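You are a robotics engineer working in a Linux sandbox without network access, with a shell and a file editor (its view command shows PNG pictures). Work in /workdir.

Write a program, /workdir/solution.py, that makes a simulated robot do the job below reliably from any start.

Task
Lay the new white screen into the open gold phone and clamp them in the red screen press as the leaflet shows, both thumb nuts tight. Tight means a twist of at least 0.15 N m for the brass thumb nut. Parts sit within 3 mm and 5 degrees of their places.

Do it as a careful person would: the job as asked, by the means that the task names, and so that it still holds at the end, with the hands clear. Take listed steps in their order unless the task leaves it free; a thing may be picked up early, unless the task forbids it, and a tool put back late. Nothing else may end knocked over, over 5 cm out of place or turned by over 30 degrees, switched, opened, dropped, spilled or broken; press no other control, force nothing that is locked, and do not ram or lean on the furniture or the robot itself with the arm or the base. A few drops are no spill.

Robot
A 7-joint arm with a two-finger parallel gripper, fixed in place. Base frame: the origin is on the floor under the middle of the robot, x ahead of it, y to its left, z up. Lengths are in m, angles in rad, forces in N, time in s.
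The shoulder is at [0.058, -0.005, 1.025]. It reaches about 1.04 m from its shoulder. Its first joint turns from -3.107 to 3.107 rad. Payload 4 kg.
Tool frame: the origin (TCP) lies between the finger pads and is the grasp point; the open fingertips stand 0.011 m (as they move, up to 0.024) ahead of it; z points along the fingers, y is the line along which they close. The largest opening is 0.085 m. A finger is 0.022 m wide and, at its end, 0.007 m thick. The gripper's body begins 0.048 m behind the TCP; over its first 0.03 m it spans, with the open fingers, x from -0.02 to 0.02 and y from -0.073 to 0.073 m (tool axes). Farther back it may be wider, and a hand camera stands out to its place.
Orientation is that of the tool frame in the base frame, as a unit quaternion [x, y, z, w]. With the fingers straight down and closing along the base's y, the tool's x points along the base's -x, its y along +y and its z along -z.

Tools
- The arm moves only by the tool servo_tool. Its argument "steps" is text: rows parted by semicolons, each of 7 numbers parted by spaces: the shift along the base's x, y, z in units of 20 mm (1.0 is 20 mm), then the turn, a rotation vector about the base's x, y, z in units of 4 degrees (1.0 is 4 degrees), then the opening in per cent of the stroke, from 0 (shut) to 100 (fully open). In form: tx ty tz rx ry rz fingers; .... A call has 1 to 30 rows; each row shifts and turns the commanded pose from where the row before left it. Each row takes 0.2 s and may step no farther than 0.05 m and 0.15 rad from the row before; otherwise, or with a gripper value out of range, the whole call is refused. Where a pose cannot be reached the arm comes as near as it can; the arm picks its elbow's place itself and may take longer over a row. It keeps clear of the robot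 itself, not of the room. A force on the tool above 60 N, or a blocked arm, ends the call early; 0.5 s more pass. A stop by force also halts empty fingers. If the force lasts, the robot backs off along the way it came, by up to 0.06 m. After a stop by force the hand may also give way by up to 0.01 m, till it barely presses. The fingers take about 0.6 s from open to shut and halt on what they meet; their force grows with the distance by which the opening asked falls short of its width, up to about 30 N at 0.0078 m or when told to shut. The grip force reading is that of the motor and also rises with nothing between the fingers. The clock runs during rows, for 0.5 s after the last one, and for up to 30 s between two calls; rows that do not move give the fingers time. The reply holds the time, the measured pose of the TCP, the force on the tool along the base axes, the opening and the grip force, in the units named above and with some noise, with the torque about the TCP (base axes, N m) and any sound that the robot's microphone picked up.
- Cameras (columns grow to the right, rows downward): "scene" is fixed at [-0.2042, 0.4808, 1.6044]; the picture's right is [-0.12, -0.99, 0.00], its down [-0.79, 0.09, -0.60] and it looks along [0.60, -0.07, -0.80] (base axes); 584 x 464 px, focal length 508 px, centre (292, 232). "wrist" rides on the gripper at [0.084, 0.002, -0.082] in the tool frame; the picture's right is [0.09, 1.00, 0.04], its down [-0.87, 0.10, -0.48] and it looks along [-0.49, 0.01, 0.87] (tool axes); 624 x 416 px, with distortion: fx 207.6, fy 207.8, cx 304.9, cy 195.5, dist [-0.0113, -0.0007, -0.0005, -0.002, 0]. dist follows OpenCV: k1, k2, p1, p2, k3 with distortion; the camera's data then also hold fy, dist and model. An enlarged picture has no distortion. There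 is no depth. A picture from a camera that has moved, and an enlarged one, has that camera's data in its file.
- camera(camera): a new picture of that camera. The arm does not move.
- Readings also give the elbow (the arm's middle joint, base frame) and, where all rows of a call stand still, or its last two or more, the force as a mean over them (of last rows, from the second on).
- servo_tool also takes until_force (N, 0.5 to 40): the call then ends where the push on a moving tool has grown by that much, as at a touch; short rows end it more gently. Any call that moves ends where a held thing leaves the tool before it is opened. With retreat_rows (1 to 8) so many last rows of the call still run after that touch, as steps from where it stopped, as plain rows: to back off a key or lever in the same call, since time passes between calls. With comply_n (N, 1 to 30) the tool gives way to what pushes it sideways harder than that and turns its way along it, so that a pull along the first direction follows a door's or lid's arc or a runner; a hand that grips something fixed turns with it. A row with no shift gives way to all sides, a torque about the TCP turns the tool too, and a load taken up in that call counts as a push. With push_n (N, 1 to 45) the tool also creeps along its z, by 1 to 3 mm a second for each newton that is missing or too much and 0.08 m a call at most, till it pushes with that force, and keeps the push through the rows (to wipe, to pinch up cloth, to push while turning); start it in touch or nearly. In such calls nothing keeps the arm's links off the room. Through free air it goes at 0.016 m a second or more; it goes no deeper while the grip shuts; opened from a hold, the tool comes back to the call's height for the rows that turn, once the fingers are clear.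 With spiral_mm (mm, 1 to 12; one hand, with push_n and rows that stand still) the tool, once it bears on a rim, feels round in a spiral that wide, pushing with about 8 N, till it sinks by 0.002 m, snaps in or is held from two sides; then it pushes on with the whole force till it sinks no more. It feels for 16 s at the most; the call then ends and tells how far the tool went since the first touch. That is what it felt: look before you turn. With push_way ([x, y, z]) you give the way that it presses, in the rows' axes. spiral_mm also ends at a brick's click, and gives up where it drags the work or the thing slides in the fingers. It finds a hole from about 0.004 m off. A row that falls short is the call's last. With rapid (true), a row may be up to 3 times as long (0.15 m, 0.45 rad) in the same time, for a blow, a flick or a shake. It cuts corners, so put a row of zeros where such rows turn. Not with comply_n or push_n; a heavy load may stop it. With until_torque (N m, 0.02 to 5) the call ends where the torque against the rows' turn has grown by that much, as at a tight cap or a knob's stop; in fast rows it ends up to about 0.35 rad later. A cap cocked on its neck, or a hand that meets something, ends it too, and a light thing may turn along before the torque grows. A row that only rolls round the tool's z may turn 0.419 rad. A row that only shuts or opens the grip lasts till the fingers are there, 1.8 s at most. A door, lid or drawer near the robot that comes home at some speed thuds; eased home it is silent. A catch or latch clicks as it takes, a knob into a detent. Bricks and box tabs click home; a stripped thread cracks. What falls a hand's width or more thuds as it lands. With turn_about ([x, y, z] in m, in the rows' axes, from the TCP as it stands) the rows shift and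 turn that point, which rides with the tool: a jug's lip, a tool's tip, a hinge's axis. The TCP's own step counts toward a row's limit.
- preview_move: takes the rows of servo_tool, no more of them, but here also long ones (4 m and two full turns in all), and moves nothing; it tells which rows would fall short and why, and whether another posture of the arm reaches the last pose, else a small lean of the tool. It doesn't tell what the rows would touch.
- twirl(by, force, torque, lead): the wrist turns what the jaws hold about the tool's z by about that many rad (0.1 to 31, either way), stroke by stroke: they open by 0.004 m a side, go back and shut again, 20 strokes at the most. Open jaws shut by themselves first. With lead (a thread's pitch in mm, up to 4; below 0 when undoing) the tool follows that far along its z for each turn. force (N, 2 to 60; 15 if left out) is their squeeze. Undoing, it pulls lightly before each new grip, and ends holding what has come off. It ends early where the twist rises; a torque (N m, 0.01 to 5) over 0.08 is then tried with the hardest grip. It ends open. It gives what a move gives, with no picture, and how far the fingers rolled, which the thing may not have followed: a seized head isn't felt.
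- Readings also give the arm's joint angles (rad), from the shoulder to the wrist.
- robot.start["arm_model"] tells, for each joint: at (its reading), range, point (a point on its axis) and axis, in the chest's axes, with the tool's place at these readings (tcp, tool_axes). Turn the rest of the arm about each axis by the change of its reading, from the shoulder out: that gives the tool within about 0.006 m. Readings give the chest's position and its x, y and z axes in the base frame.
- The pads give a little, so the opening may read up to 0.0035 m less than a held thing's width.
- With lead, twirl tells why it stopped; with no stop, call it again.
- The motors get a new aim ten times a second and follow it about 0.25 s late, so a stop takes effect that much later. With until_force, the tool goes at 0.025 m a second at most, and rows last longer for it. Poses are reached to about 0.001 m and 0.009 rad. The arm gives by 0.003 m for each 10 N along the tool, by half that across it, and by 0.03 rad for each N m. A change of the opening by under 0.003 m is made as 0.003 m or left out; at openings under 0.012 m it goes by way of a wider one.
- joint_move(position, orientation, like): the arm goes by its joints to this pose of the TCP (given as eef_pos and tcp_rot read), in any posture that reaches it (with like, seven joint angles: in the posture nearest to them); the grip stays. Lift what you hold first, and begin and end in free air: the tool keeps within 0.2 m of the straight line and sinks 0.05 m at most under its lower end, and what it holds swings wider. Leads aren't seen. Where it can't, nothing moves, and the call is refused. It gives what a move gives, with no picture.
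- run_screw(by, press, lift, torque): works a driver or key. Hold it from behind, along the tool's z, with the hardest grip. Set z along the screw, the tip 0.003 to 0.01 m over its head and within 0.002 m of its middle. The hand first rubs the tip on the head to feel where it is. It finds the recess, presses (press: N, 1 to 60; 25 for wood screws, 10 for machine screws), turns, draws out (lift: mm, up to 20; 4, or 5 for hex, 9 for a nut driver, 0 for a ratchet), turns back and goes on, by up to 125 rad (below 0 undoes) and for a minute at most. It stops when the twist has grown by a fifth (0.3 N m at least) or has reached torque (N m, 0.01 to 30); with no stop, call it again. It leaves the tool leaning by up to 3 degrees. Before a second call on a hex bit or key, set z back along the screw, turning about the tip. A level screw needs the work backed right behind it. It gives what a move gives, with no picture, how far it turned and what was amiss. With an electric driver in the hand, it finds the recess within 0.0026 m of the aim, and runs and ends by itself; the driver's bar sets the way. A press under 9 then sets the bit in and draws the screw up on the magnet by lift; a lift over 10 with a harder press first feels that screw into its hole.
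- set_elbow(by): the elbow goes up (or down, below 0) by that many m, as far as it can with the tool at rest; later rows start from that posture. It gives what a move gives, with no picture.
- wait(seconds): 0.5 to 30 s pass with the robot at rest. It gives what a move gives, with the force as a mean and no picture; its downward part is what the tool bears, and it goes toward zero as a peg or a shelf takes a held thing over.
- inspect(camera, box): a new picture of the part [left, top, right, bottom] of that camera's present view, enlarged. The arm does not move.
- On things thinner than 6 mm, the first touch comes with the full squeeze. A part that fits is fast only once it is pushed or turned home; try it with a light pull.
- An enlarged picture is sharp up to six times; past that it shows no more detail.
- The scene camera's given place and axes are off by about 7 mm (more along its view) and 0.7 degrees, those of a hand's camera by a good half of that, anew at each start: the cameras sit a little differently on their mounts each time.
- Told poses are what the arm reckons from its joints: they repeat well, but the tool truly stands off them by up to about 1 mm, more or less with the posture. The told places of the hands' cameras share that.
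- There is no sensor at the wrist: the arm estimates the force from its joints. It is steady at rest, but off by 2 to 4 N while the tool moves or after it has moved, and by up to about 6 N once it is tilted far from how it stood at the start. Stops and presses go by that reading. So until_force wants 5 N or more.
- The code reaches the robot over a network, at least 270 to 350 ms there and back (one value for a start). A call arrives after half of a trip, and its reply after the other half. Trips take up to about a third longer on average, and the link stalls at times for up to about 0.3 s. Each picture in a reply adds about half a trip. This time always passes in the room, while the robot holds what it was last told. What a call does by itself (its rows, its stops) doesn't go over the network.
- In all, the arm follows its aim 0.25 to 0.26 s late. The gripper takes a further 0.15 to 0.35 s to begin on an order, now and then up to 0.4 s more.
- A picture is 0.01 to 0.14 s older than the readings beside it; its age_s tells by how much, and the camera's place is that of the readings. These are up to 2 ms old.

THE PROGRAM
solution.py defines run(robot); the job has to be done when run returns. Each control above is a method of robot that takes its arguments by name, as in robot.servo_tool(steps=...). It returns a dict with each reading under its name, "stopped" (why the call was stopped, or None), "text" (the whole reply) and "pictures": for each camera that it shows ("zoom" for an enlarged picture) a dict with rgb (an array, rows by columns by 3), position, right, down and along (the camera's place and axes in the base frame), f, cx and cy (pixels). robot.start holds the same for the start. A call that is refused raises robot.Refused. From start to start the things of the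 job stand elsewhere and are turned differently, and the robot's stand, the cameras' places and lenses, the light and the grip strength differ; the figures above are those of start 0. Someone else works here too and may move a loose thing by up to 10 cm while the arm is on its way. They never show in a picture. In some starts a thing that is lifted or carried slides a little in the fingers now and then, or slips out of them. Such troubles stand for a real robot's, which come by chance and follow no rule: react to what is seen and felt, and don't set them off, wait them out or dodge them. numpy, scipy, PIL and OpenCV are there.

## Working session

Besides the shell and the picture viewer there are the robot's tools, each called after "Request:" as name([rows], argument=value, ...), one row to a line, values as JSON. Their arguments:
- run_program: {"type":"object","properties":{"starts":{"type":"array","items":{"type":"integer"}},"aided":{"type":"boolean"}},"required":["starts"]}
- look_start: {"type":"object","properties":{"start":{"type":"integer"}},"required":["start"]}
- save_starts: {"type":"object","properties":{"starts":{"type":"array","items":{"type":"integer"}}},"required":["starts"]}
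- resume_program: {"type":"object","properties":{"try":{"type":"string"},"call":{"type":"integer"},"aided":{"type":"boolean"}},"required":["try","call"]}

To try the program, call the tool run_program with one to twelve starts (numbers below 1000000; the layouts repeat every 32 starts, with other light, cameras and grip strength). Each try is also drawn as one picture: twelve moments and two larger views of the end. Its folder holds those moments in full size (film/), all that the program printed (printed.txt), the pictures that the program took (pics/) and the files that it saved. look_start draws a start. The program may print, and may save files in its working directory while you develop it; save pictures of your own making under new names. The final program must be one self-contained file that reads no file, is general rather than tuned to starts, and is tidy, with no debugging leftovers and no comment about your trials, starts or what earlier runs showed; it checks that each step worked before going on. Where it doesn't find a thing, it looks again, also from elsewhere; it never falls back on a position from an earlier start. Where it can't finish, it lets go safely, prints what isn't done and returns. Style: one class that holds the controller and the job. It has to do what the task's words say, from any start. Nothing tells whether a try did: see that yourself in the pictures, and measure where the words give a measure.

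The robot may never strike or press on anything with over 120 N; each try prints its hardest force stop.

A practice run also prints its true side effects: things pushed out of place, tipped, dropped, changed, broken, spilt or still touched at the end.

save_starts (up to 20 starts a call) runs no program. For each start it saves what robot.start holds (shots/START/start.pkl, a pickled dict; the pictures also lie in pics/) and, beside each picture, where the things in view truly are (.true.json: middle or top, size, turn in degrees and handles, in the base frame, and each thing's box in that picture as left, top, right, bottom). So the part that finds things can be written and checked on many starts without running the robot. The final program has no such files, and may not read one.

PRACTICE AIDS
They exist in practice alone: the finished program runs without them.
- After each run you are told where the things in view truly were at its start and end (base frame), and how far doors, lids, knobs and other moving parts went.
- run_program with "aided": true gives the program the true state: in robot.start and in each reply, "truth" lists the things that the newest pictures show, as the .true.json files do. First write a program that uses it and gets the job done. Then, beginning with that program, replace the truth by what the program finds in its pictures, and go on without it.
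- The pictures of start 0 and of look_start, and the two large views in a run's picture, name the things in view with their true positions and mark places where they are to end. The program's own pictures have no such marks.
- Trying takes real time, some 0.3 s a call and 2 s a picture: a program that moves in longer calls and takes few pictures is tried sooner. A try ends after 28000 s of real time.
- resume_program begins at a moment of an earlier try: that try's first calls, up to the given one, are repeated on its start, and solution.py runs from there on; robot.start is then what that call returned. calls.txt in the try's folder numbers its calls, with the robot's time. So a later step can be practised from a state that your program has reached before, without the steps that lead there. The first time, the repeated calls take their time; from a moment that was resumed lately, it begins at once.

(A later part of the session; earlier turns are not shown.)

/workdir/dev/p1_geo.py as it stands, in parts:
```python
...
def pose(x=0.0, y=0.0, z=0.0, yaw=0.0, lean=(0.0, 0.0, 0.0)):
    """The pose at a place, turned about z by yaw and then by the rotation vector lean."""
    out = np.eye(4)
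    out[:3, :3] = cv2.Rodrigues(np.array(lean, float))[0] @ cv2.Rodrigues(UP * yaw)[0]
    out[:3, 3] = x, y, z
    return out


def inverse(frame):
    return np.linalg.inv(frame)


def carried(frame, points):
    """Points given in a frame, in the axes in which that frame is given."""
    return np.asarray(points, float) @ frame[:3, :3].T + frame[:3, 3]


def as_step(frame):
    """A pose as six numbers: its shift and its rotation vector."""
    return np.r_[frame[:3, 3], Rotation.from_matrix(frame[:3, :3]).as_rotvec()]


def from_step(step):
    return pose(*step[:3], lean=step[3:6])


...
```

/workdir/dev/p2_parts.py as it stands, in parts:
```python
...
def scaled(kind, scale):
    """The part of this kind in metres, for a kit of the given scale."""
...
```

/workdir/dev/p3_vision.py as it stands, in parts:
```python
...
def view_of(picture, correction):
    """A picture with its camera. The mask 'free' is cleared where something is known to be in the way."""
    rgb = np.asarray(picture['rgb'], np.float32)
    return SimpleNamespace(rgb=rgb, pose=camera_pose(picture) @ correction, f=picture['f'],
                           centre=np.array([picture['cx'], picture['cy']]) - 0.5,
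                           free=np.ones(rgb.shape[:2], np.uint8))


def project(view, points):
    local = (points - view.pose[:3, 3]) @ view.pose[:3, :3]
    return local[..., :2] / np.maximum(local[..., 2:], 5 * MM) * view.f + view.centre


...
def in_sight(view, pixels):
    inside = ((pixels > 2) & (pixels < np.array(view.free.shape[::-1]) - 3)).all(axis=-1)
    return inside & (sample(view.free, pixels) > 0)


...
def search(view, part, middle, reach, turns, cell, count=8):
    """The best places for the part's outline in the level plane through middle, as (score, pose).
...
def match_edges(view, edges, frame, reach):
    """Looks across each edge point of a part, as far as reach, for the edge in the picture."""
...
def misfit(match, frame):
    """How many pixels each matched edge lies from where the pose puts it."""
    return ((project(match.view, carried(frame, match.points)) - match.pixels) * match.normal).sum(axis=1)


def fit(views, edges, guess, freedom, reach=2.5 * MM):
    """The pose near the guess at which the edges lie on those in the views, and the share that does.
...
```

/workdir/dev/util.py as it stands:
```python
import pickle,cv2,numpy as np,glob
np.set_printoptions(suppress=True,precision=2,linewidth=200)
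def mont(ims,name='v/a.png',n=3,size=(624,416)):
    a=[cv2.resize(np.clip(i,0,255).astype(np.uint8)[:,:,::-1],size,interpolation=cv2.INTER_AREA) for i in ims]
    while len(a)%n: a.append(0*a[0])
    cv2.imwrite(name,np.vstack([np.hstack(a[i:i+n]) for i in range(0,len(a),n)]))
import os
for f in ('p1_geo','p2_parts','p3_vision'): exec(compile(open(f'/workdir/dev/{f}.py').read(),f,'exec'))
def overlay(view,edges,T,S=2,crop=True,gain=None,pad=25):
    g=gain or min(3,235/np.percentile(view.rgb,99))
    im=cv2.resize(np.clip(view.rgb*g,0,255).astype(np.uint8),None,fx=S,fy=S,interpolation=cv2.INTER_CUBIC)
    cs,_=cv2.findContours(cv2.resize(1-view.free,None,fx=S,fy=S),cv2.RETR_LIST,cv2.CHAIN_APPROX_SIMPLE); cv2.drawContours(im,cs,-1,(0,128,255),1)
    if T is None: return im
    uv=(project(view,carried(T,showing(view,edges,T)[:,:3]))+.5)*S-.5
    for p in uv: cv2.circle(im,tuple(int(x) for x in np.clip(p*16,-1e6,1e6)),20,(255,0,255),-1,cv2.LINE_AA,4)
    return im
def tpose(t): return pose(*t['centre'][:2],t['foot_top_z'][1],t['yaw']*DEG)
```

```bash
cd /workdir; sed -i "s/centre=np.array(\[picture\['cx'\], picture\['cy'\]\]) - 0.5/centre=np.array([picture['cx'] - 0.5, picture['cy']])/" dev/p3_vision.py
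cat >> dev/util.py <<'E'
def groups(edges):
    """straight runs / rings, for residual statistics (model mm)"""
    key=[]
    for e in edges:
        if abs(e[3])>.99999 and (np.abs(edges[:,0]-e[0])+np.abs(edges[:,3]-e[3])<1e-6).sum()>6: key.append(f'x{e[0]:.1f}z{e[2]:.1f}s{e[9]:.0f}')
        elif abs(e[4])>.99999 and (np.abs(edges[:,1]-e[1])+np.abs(edges[:,4]-e[4])<1e-6).sum()>6: key.append(f'y{abs(e[1]):.1f}z{e[2]:.1f}s{e[9]:.0f}')
        else: key.append(f'ring c{e[6]:.1f} x{round(e[0]/40)*40} s{e[9]:.0f} '+('x+' if e[3]>.7 else 'x-' if e[3]<-.7 else 'y'))
    return np.array(key)
def offsets(v,kind,k,F,S,reach=.0012):
    e=scaled(kind,k).edges; m=match_edges(v,e,F,reach); vis=((carried(inverse(F),v.pose[:3,3])-e[:,:3])*e[:,3:6]).sum(1)*e[:,9]>=0
    idx=np.where(vis&in_sight(v,project(v,carried(F,e[:,:3]))))[0]
    r=misfit(m,F); m.points=m.points+e[idx,3:6]*1e-4; d=-r/(misfit(m,F)-r)*.1/k
    key=groups(SHAPES[kind]['edges'])[idx]
    for g in set(key):
        ok=(key==g)&(m.weight>.3)
        if ok.sum()>2: S.setdefault(g,[]).append(np.median(d[ok]))
E
cat > dev/t3.py <<'E'
import sys,json; sys.path.insert(0,'dev')
from util import *
C=pickle.load(open('dev/cal.pkl','rb')); St={}; Z={}; ims={}
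for s in C:
    L=pickle.load(open(f'runs/006_start{s}/log.pkl' if s else 'runs/005_start0/log.pkl','rb')); x,z=C[s]; k=x[9]
    for l in L:
        kind=l['tag'].split()[-1]
        if kind not in SHAPES or kind=='press': continue
        t=l.get('t') or min((t for t in L[0]['truth'] if t['name']==l['tag']),key=lambda t:np.linalg.norm(t['centre']-l['p']))
        if t['tilt']: continue
        v=view_of(l['pic'],from_step(x[:6])); part=scaled(kind,k)
        G=search(v,part,tpose(t),(.003,.003),[pose(yaw=a*DEG) for a in ((0,) if kind!='nut' else range(0,30,5))],.0005)
        if not G: print('none',s,kind); continue
        F,q=fit([v],part.edges,G[0][1],[.01,.01,.01,.0001,.0001,.05],.0015)
        offsets(v,kind,k,F,St.setdefault(kind,{})); Z.setdefault(kind,[]).append([(F[2,3]-z-part.size[2])/k*1e3,q,*(as_step(inverse(tpose(t))@F)[[0,1,5]]*[1e3,1e3,57])])
for kind in St:
    print(kind,'foot z',np.array(Z[kind])[:,0],'q',np.array(Z[kind])[:,1], 'yaw',np.array(Z[kind])[:3,4])
    print('    ','; '.join(f'{g}: {np.median(d):.2f}±{np.std(d):.2f}' for g,d in sorted(St[kind].items())))
if len(sys.argv)>1:
  for s in range(32):
    print(*[(s,t['name'].split()[-1],round(float(np.hypot(t['centre'][0]-.06,t['centre'][1])),3)) for t in json.load(open(f'shots/{s}/pics/000_scene.true.json'))['things'] if t['name'].split()[-1] in SHAPES and np.hypot(t['centre'][0]-.06,t['centre'][1])>.715],end='')
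E
python3 dev/t3.py 1
```

```text
mould foot z [-7.93 -7.39 -7.07 -6.17 -6.21 -7.79 -7.33] q [0.79 0.75 0.79 0.79 0.79 0.79 0.79] yaw [ 0.03 -0.38 -0.4 ]
     x-64.7z0.0s-1: -0.00±0.04; x68.4z-10.2s1: -0.00±0.01; y31.1z0.0s-1: 0.04±0.06
phone foot z [-6.69 -5.05 -5.52 -4.7  -6.34 -5.35] q [0.84 0.78 0.77 0.83 0.76 0.81] yaw [-0.32 -0.18  0.27]
     x-41.5z-2.0s0: 0.09±0.03; x-45.0z-2.0s0: 0.04±0.06; x-55.0z-2.0s0: 0.26±0.02; x-62.2z0.0s0: -1.69±0.42; x23.5z-2.0s0: -0.18±0.03; x27.5z-2.0s0: -0.19±0.07; x56.5z-2.0s0: 0.46±0.08; x62.2z0.0s0: 0.07±0.48; y21.0z-2.0s0: -0.09±0.03; y23.0z-2.0s0: 0.02±0.01; y28.6z0.0s0: -0.17±0.06
screen foot z [-7.02 -5.42 -7.05 -5.79 -5.79 -7.52 -6.07] q [0.96 0.95 0.98 0.98 0.99 1.   0.97] yaw [ 0.   -0.46  0.29]
     x-50.2z0.0s0: 0.06±0.06; x-60.5z0.0s0: -0.06±0.09; x50.2z0.0s0: 0.18±0.11; x60.5z0.0s0: -0.10±0.08; y24.5z0.0s0: 0.09±0.05; y26.9z0.0s0: -0.12±0.04
pad foot z [-7.96 -6.63 -8.35 -7.32 -7.12 -8.21 -6.99] q [1.   1.   0.98 1.   1.   1.   1.  ] yaw [ 0.18 -0.53 -0.09]
     x-62.2z-8.3s1: 0.05±0.04; x-62.2z0.0s-1: 0.09±0.03; x62.2z-8.3s1: 0.03±0.02; x62.2z0.0s-1: 0.11±0.09; y28.6z0.0s-1: -0.09±0.07
plate foot z [-7.7  -6.77 -7.9  -6.6  -7.01 -8.55 -6.97] q [1. 1. 1. 1. 1. 1. 1.] yaw [-0.09  0.25  0.35]
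     x-64.3z0.0s0: 0.03±0.05; x64.3z0.0s0: 0.10±0.04; y29.6z0.0s0: -0.10±0.03
bar foot z [-6.17 -6.33 -7.34 -5.89 -5.93 -7.76 -6.58] q [0.95 0.9  0.89 0.92 0.91 0.92 0.91] yaw [ 0.08 -0.32 -0.42]
     ring c-0.6 x-80 s0 x+: -0.65±0.19; ring c-0.6 x-80 s0 x-: 0.35±0.25; ring c-0.6 x-80 s0 y: -0.20±0.11; ring c-0.6 x80 s0 x+: 0.46±0.23; ring c-0.6 x80 s0 x-: -0.68±0.13; ring c-0.6 x80 s0 y: -0.17±0.10; x-100.0z0.0s0: -0.12±0.13; x100.0z0.0s0: -0.34±0.14; y12.6z0.0s0: 0.02±0.06
washer foot z [-6.4  -6.75 -5.51 -5.6  -6.75 -6.53 -5.68 -5.54 -5.4  -5.58 -7.14 -7.12 -6.18 -6.17] q [1. 1. 1. 1. 1. 1. 1. 1. 1. 1. 1. 1. 1. 1.] yaw [-0. -0. -0.]
     ring c-0.6 x0 s0 x+: -0.01±0.02; ring c-0.6 x0 s0 x-: -0.01±0.02; ring c-0.6 x0 s0 y: -0.02±0.02; ring c0.6 x0 s0 x+: 0.01±0.01; ring c0.6 x0 s0 x-: 0.00±0.01; ring c0.6 x0 s0 y: 0.00±0.01
nut foot z [-18.68 -18.82 -19.38 -18.25 -19.28 -19.36 -20.13 -20.08 -18.73 -18.56 -19.54 -13.03] q [1.   1.   0.98 0.98 1.   1.   1.   1.   1.   1.   1.   1.  ] yaw [14.94 14.82 14.96]
     ring c-0.6 x0 s0 x+: -0.11±0.03; ring c-0.6 x0 s0 x-: -0.11±0.03; ring c-0.6 x0 s0 y: -0.11±0.03; ring c0.0 x0 s0 x+: 0.02±0.00; ring c0.0 x0 s0 x-: 0.01±0.01; ring c0.0 x0 s0 y: 0.01±0.01
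(1, 'nut', 0.717)(3, 'washer', 0.734) (3, 'washer', 0.761)(4, 'nut', 0.748)(6, 'washer', 0.728) (6, 'washer', 0.754) (6, 'nut', 0.767)(7, 'nut', 0.721)(8, 'washer', 0.717) (8, 'nut', 0.796)(10, 'nut', 0.722)(11, 'nut', 0.792)(12, 'screen', 0.762) (12, 'pad', 0.729)(13, 'nut', 0.777)(14, 'nut', 0.781)(16, 'phone', 0.792)(17, 'nut', 0.797)(18, 'nut', 0.787)(21, 'nut', 0.725)(22, 'nut', 0.724) (22, 'nut', 0.762)(23, 'nut', 0.755) (23, 'nut', 0.717)(25, 'nut', 0.734)(28, 'screen', 0.742)(29, 'nut', 0.763)
```

```bash
cd /workdir && ls && ls dev runs && cat dev/p1_geo.py dev/p2_parts.py
```

```text
dev
pics
runs
shots
solution.py
start0
v
dev:
ba.py
base.py
cal.pkl
mont.py
p1_geo.py
p2_parts.py
p3_vision.py
rel.py
t1.py
t2.py
t3.py
tr.py
util.py

runs:
002_start1
004_start0
005_start0
006_start13
006_start16
006_start24
006_start4
006_start5
006_start9
"""Lays the new screen into the open phone and clamps both in the screen press.

The hand camera is calibrated on the press. Every part is then found by its outline, measured again in
the fingers, laid in its place by touch and looked at once more before the next one is fetched.

Poses are 4 x 4 matrices. A part's frame has its origin in the middle of its top face, x along its
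length and z up. The press's frame lies on its base, x to the right and y toward the leaflet.
"""
from types import SimpleNamespace

import cv2
import numpy as np
from scipy import fft, ndimage
from scipy.optimize import least_squares
from scipy.spatial.transform import Rotation

MM = 0.001
DEG = np.pi / 180
UP = np.array([0.0, 0.0, 1.0])
FINGERS_DOWN = np.diag([1.0, -1.0, -1.0, 1.0])


# ---------------------------------------------------------------------------------------- geometry

def pose(x=0.0, y=0.0, z=0.0, yaw=0.0, lean=(0.0, 0.0, 0.0)):
    """The pose at a place, turned about z by yaw and then by the rotation vector lean."""
    out = np.eye(4)
    out[:3, :3] = cv2.Rodrigues(np.array(lean, float))[0] @ cv2.Rodrigues(UP * yaw)[0]
    out[:3, 3] = x, y, z
    return out


def inverse(frame):
    return np.linalg.inv(frame)


def carried(frame, points):
    """Points given in a frame, in the axes in which that frame is given."""
    return np.asarray(points, float) @ frame[:3, :3].T + frame[:3, 3]


def as_step(frame):
    """A pose as six numbers: its shift and its rotation vector."""
    return np.r_[frame[:3, 3], Rotation.from_matrix(frame[:3, :3]).as_rotvec()]


def from_step(step):
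    return pose(*step[:3], lean=step[3:6])


def yaw_of(frame):
    return np.arctan2(frame[1, 0], frame[0, 0])


def tilt_of(frame):
    return np.arccos(np.clip(frame[2, 2], -1, 1))


def lean_of(axis):
    """The rotation vector that takes the vertical to this axis by the shortest way."""
    about = np.cross(UP, axis)
    return about / max(np.linalg.norm(about), 1e-9) * np.arccos(np.clip(axis[2], -1, 1))


def wrapped(angle, period=2 * np.pi):
    return (angle + period / 2) % period - period / 2


def apart(a, b):
    """The level distance between two poses."""
    return np.linalg.norm(a[:2, 3] - b[:2, 3])


def corners(low, high):
    return np.array([[x, y, z] for x in (low[0], high[0]) for y in (low[1], high[1]) for z in (low[2], high[2])])


# ------------------------------------------------------------------------------- shapes of the parts

# How the colour inside an edge differs from that outside it; ANY takes every change of colour.
ANY, LIGHT, DARK = (0, 0, 0), (0.58, 0.58, 0.58), (-0.58, -0.58, -0.58)
RED, GREEN, BLUE, YELLOW = (0.8, -0.6, 0), (-0.6, 0.8, 0), (-0.6, 0, 0.8), (0.3, 0.6, -0.7)
STEEL = (-0.2, 0.7, 0.7)
# An edge shows always, or only where the wall that it bounds faces the camera, or faces away from it.
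ALWAYS, FACING, AVERTED = 0, 1, -1


def edge(start, end, z, colour, shows=ALWAYS, spacing=2.0):
    """Points along a level edge that has the inside on its left: place, outward normal, colour, shows."""
    start, end = np.array(start, float), np.array(end, float)
    length = np.linalg.norm(end - start)
    count = max(1, round(length / spacing))
    along = (end - start) / length
    return np.array([[*(start + (end - start) * (i + 0.5) / count), z, along[1], -along[0], 0, *colour, shows]
                     for i in range(count)])


def oblong(length, width, corner, z, colour, shows=ALWAYS, x=0.0):
    """The straight stretches of a rectangle with rounded corners."""
    a, b = length / 2, width / 2
    return np.vstack([edge((x - a + corner, -b), (x + a - corner, -b), z, colour, shows, 3.0),
                      edge((x + a, corner - b), (x + a, b - corner), z, colour, shows, 1.5),
                      edge((x + a - corner, b), (x - a + corner, b), z, colour, shows, 3.0),
                      edge((x - a, b - corner), (x - a, corner - b), z, colour, shows, 1.5)])


def ring(across, z, colour, shows=ALWAYS, x=0.0, sides=24):
    """A regular polygon, given its width across the flats."""
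    turns = (np.arange(sides + 1) + 0.5) * 2 * np.pi / sides
    points = np.c_[np.cos(turns), np.sin(turns)] * across / 2 / np.cos(np.pi / sides) + (x, 0)
    return np.vstack([edge(a, b, z, colour, shows, 3.0) for a, b in zip(points, points[1:])])


def brackets(length, width, gap, z, colour, shows=ALWAYS):
    """A rectangle whose long sides are open in the middle."""
    points = oblong(length, width, 3, z, colour, shows)
    return points[abs(points[:, 0]) > gap / 2]


def shape(name, size, symmetry, colour, outline, detail=()):
    """A part in mm. The outline finds it, the detail helps to place it exactly."""
    return dict(name=name, size=size, symmetry=symmetry * DEG, colour=colour,
                outline=np.vstack(outline), edges=np.vstack([*outline, *detail]))


SHAPES = dict(
    press=shape('screen press', (200, 95, 14), 180, 'red',
                [oblong(200, 95, 3, -0.5, RED, AVERTED), oblong(200, 95, 3, -13.5, RED, FACING)],
                [brackets(144, 70.6, 96, 2.5, STEEL, AVERTED), brackets(144, 70.6, 96, 0, STEEL, FACING)]),
    mould=shape('silicone mould', (136.8, 62.2, 10.2), 180, 'green',
                [oblong(129.4, 62.2, 3, 0, GREEN, AVERTED), oblong(136.8, 62.2, 4, -10.2, GREEN, FACING)]),
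    phone=shape('gold phone', (124.4, 57.2, 7.4), 360, 'gold',
                [oblong(124.4, 57.2, 8, 0, LIGHT), oblong(65, 42, 2, -2, DARK, x=-9), oblong(29, 46, 4, -2, DARK, x=42),
                 oblong(10, 42, 3, -2, DARK, x=-50)]),
    screen=shape('new screen', (121, 53.8, 2.7), 180, 'framed',
                 [oblong(121, 53.8, 7, 0, LIGHT), oblong(100.4, 49, 1, 0, DARK)]),
    pad=shape('foam pad', (124.4, 57.2, 8.3), 180, 'blue',
              [oblong(124.4, 57.2, 7, 0, BLUE, AVERTED), oblong(124.4, 57.2, 7, -8.3, BLUE, FACING)]),
    plate=shape('pressure plate', (128.6, 59.2, 6.3), 180, 'silver', [oblong(128.6, 59.2, 6, 0, LIGHT)]),
    bar=shape('cross bar', (200, 25.2, 8.4), 180, 'yellow',
              [oblong(200, 25.2, 2, 0, YELLOW), ring(10, 0, DARK, x=-85.5), ring(10, 0, DARK, x=85.5)]),
    washer=shape('washer', (23.1, 23.1, 5.2), 15, 'white', [ring(23.1, 0, LIGHT, sides=36), ring(9.5, 0, DARK)]),
    nut=shape('thumb nut', (28.4, 28.4, 14.7), 30, 'brass', [ring(28.4, 0, ANY, sides=12), ring(9.2, 0, DARK)]),
)


def scaled(kind, scale):
    """The part of this kind in metres, for a kit of the given scale."""
    part = SimpleNamespace(kind=kind, **SHAPES[kind])
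    unit = np.r_[[scale * MM] * 3, np.ones(7)]
    part.size, part.outline, part.edges = np.array(part.size) * scale * MM, part.outline * unit, part.edges * unit
    return part
```

```bash
cd /workdir && cat dev/p3_vision.py dev/util.py
```

```text
# ------------------------------------------------------------------------------------------ vision

def camera_pose(picture):
    axes = np.stack([picture['right'], picture['down'], picture['along']], axis=1)
    return pose(*picture['position'], lean=Rotation.from_matrix(axes).as_rotvec())


def view_of(picture, correction):
    """A picture with its camera. The mask 'free' is cleared where something is known to be in the way."""
    rgb = np.asarray(picture['rgb'], np.float32)
    return SimpleNamespace(rgb=rgb, pose=camera_pose(picture) @ correction, f=picture['f'],
                           centre=np.array([picture['cx'] - 0.5, picture['cy']]),
                           free=np.ones(rgb.shape[:2], np.uint8))


def project(view, points):
    local = (points - view.pose[:3, 3]) @ view.pose[:3, :3]
    return local[..., :2] / np.maximum(local[..., 2:], 5 * MM) * view.f + view.centre


def sample(image, pixels):
    pixels = np.clip(pixels, -9, 9999).astype(np.float32)
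    rows = pixels.reshape(len(pixels), -1, 2)
    return cv2.remap(image, rows, None, cv2.INTER_LINEAR).reshape(pixels.shape[:-1] + image.shape[2:])


def in_sight(view, pixels):
    inside = ((pixels > 2) & (pixels < np.array(view.free.shape[::-1]) - 3)).all(axis=-1)
    return inside & (sample(view.free, pixels) > 0)


def hide(view, points):
    """Marks what lies behind the convex body with these corners as not seen."""
    hull = cv2.convexHull(np.clip(project(view, points), -30000, 30000).astype(np.int32))
    cv2.fillConvexPoly(view.free, hull, 0)


def showing(view, edges, frame):
    """Those of a part's edge points that the part itself does not hide."""
    eye = carried(inverse(frame), view.pose[:3, 3])
    return edges[((eye - edges[:, :3]) * edges[:, 3:6]).sum(axis=1) * edges[:, 9] >= 0]


def search(view, part, middle, reach, turns, cell, count=8):
    """The best places for the part's outline in the level plane through middle, as (score, pose).

    The picture is redrawn on that plane, and the directions of its edges are matched with the outline
    in each of the given turns. reach is how far from middle the part may lie, along middle's x and y.
    """
    half = np.ceil((np.array(reach) + 0.6 * np.hypot(*part.size[:2]) + 8 * MM) / cell).astype(int)
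    xs, ys = np.meshgrid(np.arange(-half[0], half[0] + 1) * cell, np.arange(-half[1], half[1] + 1) * cell)
    pixels = project(view, carried(middle, np.dstack([xs, ys, 0 * xs])))
    eye = carried(inverse(middle), view.pose[:3, 3])
    smooth = cv2.GaussianBlur(view.rgb, (0, 0), max(0.4, 0.5 * cell * view.f / np.linalg.norm(eye)))
    plane = cv2.GaussianBlur(np.log(sample(smooth, pixels) + 15), (0, 0), 0.8)
    slope = (cv2.Sobel(plane, cv2.CV_32F, 1, 0) + 1j * cv2.Sobel(plane, cv2.CV_32F, 0, 1)) / 8
    field = (slope ** 2).sum(axis=2) / ((abs(slope) ** 2).sum(axis=2) + 0.03 ** 2)
    field *= ndimage.binary_erosion(in_sight(view, pixels), iterations=2)
    padded = [fft.next_fast_len(n) for n in field.shape]
    spectrum = fft.fft2(field, padded)
    best, which = np.full(field.shape, -1.0), np.zeros(field.shape, int)
    for index, turn in enumerate(turns):
        points = showing(view, part.outline, middle @ turn)
        ends = [carried(turn, points[:, :3] + shift * np.cross(UP, points[:, 3:6])) for shift in (0, 0.1 * MM)]
        at, beside = [eye + (end - eye) * eye[2] / (eye[2] - end[:, 2:]) for end in ends]
        normal = (beside - at)[:, 1] - 1j * (beside - at)[:, 0]
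        stencil = np.zeros(padded, np.complex64)
        cells = np.round(at[:, 1::-1] / cell).astype(int) % padded
        np.add.at(stencil, tuple(cells.T), (normal / abs(normal)) ** 2 / len(points))
        score = fft.ifft2(spectrum * fft.fft2(stencil).conj()).real[:field.shape[0], :field.shape[1]]
        which[score > best] = index
        best = np.maximum(best, score)
    best[(abs(xs) > reach[0]) | (abs(ys) > reach[1])] = -1
    found = []
    for _ in range(count):
        peak = np.unravel_index(best.argmax(), best.shape)
        if best[peak] < 0.3:
            break
        found.append((best[peak], middle @ pose(xs[peak], ys[peak]) @ turns[which[peak]]))
        best[np.hypot(xs - xs[peak], ys - ys[peak]) < 4 * cell] = -1
    return found


def match_edges(view, edges, frame, reach):
    """Looks across each edge point of a part, as far as reach, for the edge in the picture."""
    edges = showing(view, edges, frame)
    at = project(view, carried(frame, edges[:, :3]))
    seen = in_sight(view, at)
    if seen.sum() < 6:
        return None
    edges, at = edges[seen], at[seen]
    points = carried(frame, edges[:, :3])
    along = project(view, points + 0.1 * MM * np.cross(UP, edges[:, 3:6]) @ frame[:3, :3].T) - at
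    along /= np.linalg.norm(along, axis=1, keepdims=True)
    normal = along[:, ::-1] * (-1, 1)
    per_metre = view.f / carried(inverse(view.pose), points)[:, 2]
    span = np.clip(reach * per_metre, 2.0, 60.0)
    steps = np.arange(-np.ceil(span.max()) - 3, np.ceil(span.max()) + 3.1, 0.5)
    line = at[:, None] + steps[:, None] * normal[:, None]
    profile = sum(sample(view.rgb, line + side * along[:, None]) for side in (-2, -1, 0, 1, 2)) / 5
    fall = -2 * ndimage.gaussian_filter1d(profile, 1.6, axis=1, order=1, mode='nearest')
    colour = edges[:, None, 6:9]
    strength = np.where(colour.any(axis=2), (fall * colour).sum(axis=2), np.linalg.norm(fall, axis=2))
    peaks = (strength == ndimage.maximum_filter1d(strength, 5, axis=1)) & in_sight(view, line)
    merit = np.sqrt(np.maximum(strength, 0)) * peaks * np.maximum(1 - (steps / span[:, None] / 1.3) ** 2, 0)
    rows, pick = np.arange(len(at)), np.clip(merit.argmax(axis=1), 1, len(steps) - 2)
    before, peak, after = (strength[rows, pick + i] for i in (-1, 0, 1))
    offset = steps[pick] + np.clip(0.25 * (after - before) / np.maximum(2 * peak - before - after, 1e-6), -0.5, 0.5)
    weight = np.clip((peak - 1.0) / 3.0, 0, 1) * (merit[rows, pick] > 0)
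    return SimpleNamespace(view=view, points=edges[:, :3], pixels=at + offset[:, None] * normal, normal=normal,
                           weight=weight, span=span, slack=np.maximum(0.8, 0.25 * MM * per_metre),
                           share=seen.mean())


def misfit(match, frame):
    """How many pixels each matched edge lies from where the pose puts it."""
    return ((project(match.view, carried(frame, match.points)) - match.pixels) * match.normal).sum(axis=1)


def fit(views, edges, guess, freedom, reach=2.5 * MM):
    """The pose near the guess at which the edges lie on those in the views, and the share that does.

    freedom tells how far each of the pose's six numbers may be from the guess.
    """
    step = np.zeros(6)
    for shrink in (1.0, 0.7, 0.45, 0.3, 0.2):
        matches = [match_edges(view, edges, guess @ from_step(step), reach * shrink) for view in views]
        matches = [match for match in matches if match]
        if not matches:
            return guess, 0.0

        def errors(at, matches=matches):
            frame = guess @ from_step(at)
            return np.concatenate([misfit(match, frame) for match in matches])

        weight = np.concatenate([match.weight for match in matches])
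        span = np.concatenate([match.span for match in matches])
        error = errors(step)
        slopes = np.stack([(errors(step + nudge) - error) / 1e-5 for nudge in np.eye(6) * 1e-5], axis=1)
        for _ in range(4):
            weighted = slopes.T * weight / (1 + (error / (0.3 * span)) ** 2) / span ** 2
            stiffness = 1 / np.square(freedom)
            step = step - np.linalg.solve(weighted @ slopes + np.diag(stiffness), weighted @ error + stiffness * step)
            error = errors(step)
    good = (abs(error) < np.concatenate([match.slack for match in matches])) & (weight > 0.2)
    return guess @ from_step(step), good.mean() * min(1.0, 2 * max(match.share for match in matches))


import pickle,cv2,numpy as np,glob
np.set_printoptions(suppress=True,precision=2,linewidth=200)
def mont(ims,name='v/a.png',n=3,size=(624,416)):
    a=[cv2.resize(np.clip(i,0,255).astype(np.uint8)[:,:,::-1],size,interpolation=cv2.INTER_AREA) for i in ims]
    while len(a)%n: a.append(0*a[0])
    cv2.imwrite(name,np.vstack([np.hstack(a[i:i+n]) for i in range(0,len(a),n)]))
import os
for f in ('p1_geo','p2_parts','p3_vision'): exec(compile(open(f'/workdir/dev/{f}.py').read(),f,'exec'))
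def overlay(view,edges,T,S=2,crop=True,gain=None,pad=25):
    g=gain or min(3,235/np.percentile(view.rgb,99))
    im=cv2.resize(np.clip(view.rgb*g,0,255).astype(np.uint8),None,fx=S,fy=S,interpolation=cv2.INTER_CUBIC)
    cs,_=cv2.findContours(cv2.resize(1-view.free,None,fx=S,fy=S),cv2.RETR_LIST,cv2.CHAIN_APPROX_SIMPLE); cv2.drawContours(im,cs,-1,(0,128,255),1)
    if T is None: return im
    uv=(project(view,carried(T,showing(view,edges,T)[:,:3]))+.5)*S-.5
    for p in uv: cv2.circle(im,tuple(int(x) for x in np.clip(p*16,-1e6,1e6)),20,(255,0,255),-1,cv2.LINE_AA,4)
    return im
def tpose(t): return pose(*t['centre'][:2],t['foot_top_z'][1],t['yaw']*DEG)
def groups(edges):
    """straight runs / rings, for residual statistics (model mm)"""
    key=[]
    for e in edges:
        if abs(e[3])>.99999 and (np.abs(edges[:,0]-e[0])+np.abs(edges[:,3]-e[3])<1e-6).sum()>6: key.append(f'x{e[0]:.1f}z{e[2]:.1f}s{e[9]:.0f}')
        elif abs(e[4])>.99999 and (np.abs(edges[:,1]-e[1])+np.abs(edges[:,4]-e[4])<1e-6).sum()>6: key.append(f'y{abs(e[1]):.1f}z{e[2]:.1f}s{e[9]:.0f}')
        else: key.append(f'ring c{e[6]:.1f} x{round(e[0]/40)*40} s{e[9]:.0f} '+('x+' if e[3]>.7 else 'x-' if e[3]<-.7 else 'y'))
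    return np.array(key)
def offsets(v,kind,k,F,S,reach=.0012):
    e=scaled(kind,k).edges; m=match_edges(v,e,F,reach); vis=((carried(inverse(F),v.pose[:3,3])-e[:,:3])*e[:,3:6]).sum(1)*e[:,9]>=0
    idx=np.where(vis&in_sight(v,project(v,carried(F,e[:,:3]))))[0]
    r=misfit(m,F); m.points=m.points+e[idx,3:6]*1e-4; d=-r/(misfit(m,F)-r)*.1/k
    key=groups(SHAPES[kind]['edges'])[idx]
    for g in set(key):
        ok=(key==g)&(m.weight>.3)
        if ok.sum()>2: S.setdefault(g,[]).append(np.median(d[ok]))
```

```bash
cd /workdir && cat dev/t2.py dev/t3.py solution.py
```

```text
import sys; sys.path.insert(0,'dev')
from util import *
G0=dict(W=94.6,zt=-.3,zb=-13.5,ol=143.5,ow=70,oz=2.5,fl=143.5,fw=70,il=138,iw=64.4,al=139,aw=65,az=2,sx=85.5,sz=64,sd=6.4,ppx=0,ppy=0,fz=0,iz=0,asp=0,ff=0)
names=list(G0)
def grp(g):
    def br(l,w,z,c,s,inner=False):
        e=brackets(141,67,100,z,c,s); e=e[(abs(e[:,1])<28)|(abs(e[:,0])<66)]
        e[:,0]+=e[:,3]*(l-141)/2; e[:,1]+=e[:,4]*(w-67)/2
        if inner: e[:,3:6]*=-1
        return e
    def ob(w,z,s):
        e=oblong(200,95,3,z,RED,s); e[:,1]+=e[:,4]*(w-95)/2; return e
    return [ob(g['W'],-.3,AVERTED),ob(g['W'],g['zb'],FACING),br(g['ol'],g['ow'],g['oz'],STEEL,AVERTED),br(g['fl'],g['fw'],g['fz'],STEEL,FACING),
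      br(g['il'],g['iw'],g['iz'],STEEL,FACING,1),br(g['al'],g['aw'],g['az'],STEEL,AVERTED,1),ring(g['sd'],g['sz'],LIGHT,x=g['sx']),ring(g['sd'],g['sz'],LIGHT,x=-g['sx'])]
def E(g,k): return np.vstack(grp(g))*np.r_[[k*MM]*3,np.ones(7)]
gid=np.concatenate([[i]*len(e) for i,e in enumerate(grp(G0))])
D=[]
for s in (0,4,9,24,13,5,16):
    L=pickle.load(open(f'runs/006_start{s}/log.pkl' if s else 'runs/005_start0/log.pkl','rb'))
    t=[t for t in L[0]['truth'] if t['name']=='red screen press'][0]; k=t['size'][0]/.2
    z=[(l['p'][2]-.0241+.0562-np.sqrt(.0565**2-(l['w']/2-.006)**2)) for l in L if l['tag']=='touch'][0] if s else .7812
    T=tpose(t); T[2,3]=z; part=scaled('press',k); V=[]
    for l in L:
        if l['tag'] in('c','press'):
            v=view_of(l['pic'],np.eye(4)); v.p0=v.pose
            sc,G=max((f for z in range(-18,19,3) for f in search(v,part,T@pose(z=z*MM),(.02,.02),[pose()],.001,1)),key=lambda a:a[0])
            v.rel=inverse(v.pose)@fit([v],part.edges,G,[.01,.01,.01,.01,.01,.03])[0]; V.append(v)
    D.append(dict(s=s,V=V,z=z,x=np.r_[np.zeros(6),T[0,3],T[1,3],yaw_of(T),k],t=t))
g=dict(G0)
for it in range(4):
    for d in D:
        e=E(g,d['x'][9]); d['M']=[]
        for v in d['V']:
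            F,q=fit([v],e,v.pose@v.rel,[.01]*6,.0012); v.rel=inverse(v.pose)@F
            m=match_edges(v,e,F,.0008); vis=((carried(inverse(F),v.pose[:3,3])-e[:,:3])*e[:,3:6]).sum(1)*e[:,9]>=0
            m.idx=np.where(vis&in_sight(v,project(v,carried(F,e[:,:3]))))[0]; d['M'].append(m)
    def one(d,x,e):
        o=[]
        for m in d['M']:
            m.view.pose=m.view.p0@from_step(x[:6]); m.points=e[m.idx,:3]*x[9]
            o.append((misfit(m,pose(x[6],x[7],d['z'],x[8]))+m.normal@pp[:2]+(m.normal*(m.pixels-m.view.centre)*[pp[3],pp[2]+pp[3]]).sum(1)*1e-3)*m.weight)
        return np.concatenate(o)
    def res(y):
        global pp
        gg=dict(zip(names,y)); e=E(gg,1); pp=np.array([gg['ppx'],gg['ppy'],gg['asp'],gg['ff']])
        return np.concatenate([one(d,x,e) for d,x in zip(D,y[len(names):].reshape(-1,10)*1e-3)]+[(y[:len(names)]-list(G0.values()))*.1])
    r=least_squares(res,np.r_[list(g.values()),np.concatenate([d['x'] for d in D])*1e3],loss='soft_l1' if it==0 else 'cauchy',f_scale=.4,max_nfev=25)
    g=dict(zip(names,r.x)); res(r.x)
    for d,x in zip(D,r.x[len(names):].reshape(-1,10)): d['x']=x*1e-3
print({k:round(float(v),2) for k,v in g.items()},np.median(abs(r.fun)))
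ids=np.concatenate([gid[m.idx] for d in D for m in d['M']]); print([(i,int((ids==i).sum()),round(float(np.median(abs(r.fun[:len(ids)][ids==i]))),2)) for i in range(8)])
for d in D:
    x=d['x']; print(d['s'],x[:8]*1e3,x[8]/DEG,x[9],d['t']['centre'],d['t']['size'])
    P=pose(x[6],x[7],d['z'],x[8])
    print('   ',*[as_step(inverse(P)@v.pose@v.rel)[:3]*1e3 for v in d['V'][-6:]])
pickle.dump({d['s']:(d['x'],d['z']) for d in D},open('dev/cal.pkl','wb'))
import sys,json; sys.path.insert(0,'dev')
from util import *
C=pickle.load(open('dev/cal.pkl','rb')); St={}; Z={}; ims={}
for s in C:
    L=pickle.load(open(f'runs/006_start{s}/log.pkl' if s else 'runs/005_start0/log.pkl','rb')); x,z=C[s]; k=x[9]
    for l in L:
        kind=l['tag'].split()[-1]
        if kind not in SHAPES or kind=='press': continue
        t=l.get('t') or min((t for t in L[0]['truth'] if t['name']==l['tag']),key=lambda t:np.linalg.norm(t['centre']-l['p']))
        if t['tilt']: continue
        v=view_of(l['pic'],from_step(x[:6])); part=scaled(kind,k)
        G=search(v,part,tpose(t),(.003,.003),[pose(yaw=a*DEG) for a in ((0,) if kind!='nut' else range(0,30,5))],.0005)
        if not G: print('none',s,kind); continue
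        F,q=fit([v],part.edges,G[0][1],[.01,.01,.01,.0001,.0001,.05],.0015)
        offsets(v,kind,k,F,St.setdefault(kind,{})); Z.setdefault(kind,[]).append([(F[2,3]-z-part.size[2])/k*1e3,q,*(as_step(inverse(tpose(t))@F)[[0,1,5]]*[1e3,1e3,57])])
for kind in St:
    print(kind,'foot z',np.array(Z[kind])[:,0],'q',np.array(Z[kind])[:,1], 'yaw',np.array(Z[kind])[:3,4])
    print('    ','; '.join(f'{g}: {np.median(d):.2f}±{np.std(d):.2f}' for g,d in sorted(St[kind].items())))
if len(sys.argv)>1:
  for s in range(32):
    print(*[(s,t['name'].split()[-1],round(float(np.hypot(t['centre'][0]-.06,t['centre'][1])),3)) for t in json.load(open(f'shots/{s}/pics/000_scene.true.json'))['things'] if t['name'].split()[-1] in SHAPES and np.hypot(t['centre'][0]-.06,t['centre'][1])>.715],end='')
import numpy as np, pickle
from scipy.spatial.transform import Rotation as Ro
def down(psi,pitch=0,roll=0):
    c,s=np.cos(np.radians(psi)),np.sin(np.radians(psi))
    return np.array([[c,s,0],[s,-c,0],[0,0,-1.]])@Ro.from_euler('yx',[pitch,roll],degrees=True).as_matrix()
class B:
    def __init__(s,robot):
        s.r=robot; s.last=robot.start; s.log=[]; s.g=100
    @property
    def p(s): return np.array(s.last['eef_pos'])
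    @property
    def R(s): return Ro.from_quat(s.last['tcp_rot']).as_matrix()
    def show(s,tag=''):
        l=s.last; print(tag,l['clock'],l['eef_pos'],l['tcp_rot'],'F',l['wrist_force'],'M',l['moment'],'w',l['width'],l['grip_force'],l['joint angles'],l['stopped'])
    def rows(s,rows,**k):
        s.last=s.r.servo_tool(steps='; '.join(' '.join(f'{v:.5f}' for v in r) for r in rows),**k); return s.last
    def go(s,p,R=None,g=None,step=0.04,hold=0,**k):
        if g is not None: s.g=g
        R=s.R if R is None else R
        d=np.array(p)-s.p; w=Ro.from_matrix(R@s.R.T).as_rotvec()
        n=int(max(1,np.ceil(np.linalg.norm(d)/step),np.ceil(np.linalg.norm(w)/0.14)))
        s.rows([[*(d/n/0.02),*(np.degrees(w)/n/4),s.g]]*n+[[0]*6+[s.g]]*hold,**k)
        s.show(f'go err {np.round((s.p-p)*1e3,1)} {np.round(Ro.from_matrix(R@s.R.T).as_rotvec()*1e3,1)}')
    def pic(s,tag,box=None,cam='wrist'):
        r=s.r.camera(camera=cam) if box is None else s.r.inspect(camera=cam,box=[int(b) for b in box])
        p=list(r['pictures'].values())[0]
        s.log.append(dict(tag=tag,pic=p,p=s.p,R=s.R,w=s.last['width'],truth=r.get('truth'),q=s.last['joint angles']))
        return r
    def save(s): pickle.dump(s.log,open('log.pkl','wb'))
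def run(robot):
    b=B(robot); Z=np.array([0,0,1.])
    w0=robot.start['pictures']['wrist']; R0=b.R; co=R0.T@(w0['position']-b.p); cR=R0.T@np.stack([w0['right'],w0['down'],w0['along']],1)
    def box(X):
        q=((np.array(X)-b.p)@b.R-co)@cR; uv=q[:,:2]/np.maximum(q[:,2:],.02)*w0['f']+[w0['cx'],w0['cy']]
        return [*np.clip(uv.min(0),0,[623,415]),*np.clip(uv.max(0),1,[624,416])]
    def corners(c,yaw,l,w,h=0):
        a=np.array([np.cos(np.radians(yaw)),np.sin(np.radians(yaw)),0]); e=np.cross(Z,a)
        return [c+i*a*l/2+j*e*w/2+m*h*Z for i in(-1,1) for j in(-1,1) for m in (0,1)]
    T={t['name']:t for t in robot.start['truth']}
    a=T['green silicone mould']['yaw']-90
    b.go(np.array(T['yellow cross bar']['centre'])+0.24*Z,down(a+180)); r=b.pic('full')
    t=[t for t in r['truth'] if t['name']=='red screen press'][0]; a=t['yaw']; k=t['size'][0]/.2
    P=np.array(t['centre'][:2]+[t['foot_top_z'][0]+.014*k]); u=np.array([np.cos(np.radians(a)),np.sin(np.radians(a)),0]); v=np.cross(Z,u)
    for psi,h,du,dv in [(180,.2,.03,-.03),(90,.11,0,-.04),(0,.11,-.03,-.03),(0,.045,0,0),(0,.11,None,0),(180,.11,.03,-.03),(180,.045,0,0)]:
        if psi==180 and h==.11: b.go(P+h*Z-.03*v,down(a+90))
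        b.go(P+dv*v+h*Z+(du or 0)*u,down(a+psi))
        if du is not None: b.pic('c',box(corners(P,a,.22*k,.12*k)+[P+s*.095*k*u+.07*k*Z for s in(-1,1)]))
    for i in range(6):
        b.go(P+.045*Z,down(a+180))
    for i in range(3):
        b.rows([[0,0,-.15,0,0,0,100]]); b.show('3mm')
    b.go(P+.034*Z,down(a+180),g=60,hold=3)
    b.go(P,down(a+180),step=0.002,until_force=6); b.log.append(dict(tag='touch',p=b.p,w=b.last['width']))
    b.go(P+.18*Z,down(a+180),g=100)
    for du in (-.28,0,.22,.42):
        b.go(P+du*u-.08*v+.19*Z,down(a+90)); b.pic('s',box(corners(P+du*u-.02*v,a,.36,.32)))
    for t in sorted([t for t in robot.start['truth'] if t['name'].split()[-1] in ('mould','screen','pad','plate','bar','washer','nut') or 'gold' in t['name']],key=lambda t:-np.dot(t['centre'],u)):
        c=np.array(t['centre']); psi=(t['yaw']-a-20)%180+a+20 if t['size'][0]>0.05 else a+170
        b.go(np.r_[c[:2],b.p[2]],down(psi)); b.go(c+(0.085 if t['size'][0]>0.05 else .06)*Z,down(psi))
        b.pic(t['name'],box(corners(c,t['yaw'],t['size'][0]+.04,t['size'][1]+.04))); b.log[-1]['t']=t
        b.go(c+0.12*Z,down(psi))
    b.log.append(dict(tag='start',start=robot.start))
    b.save()
```

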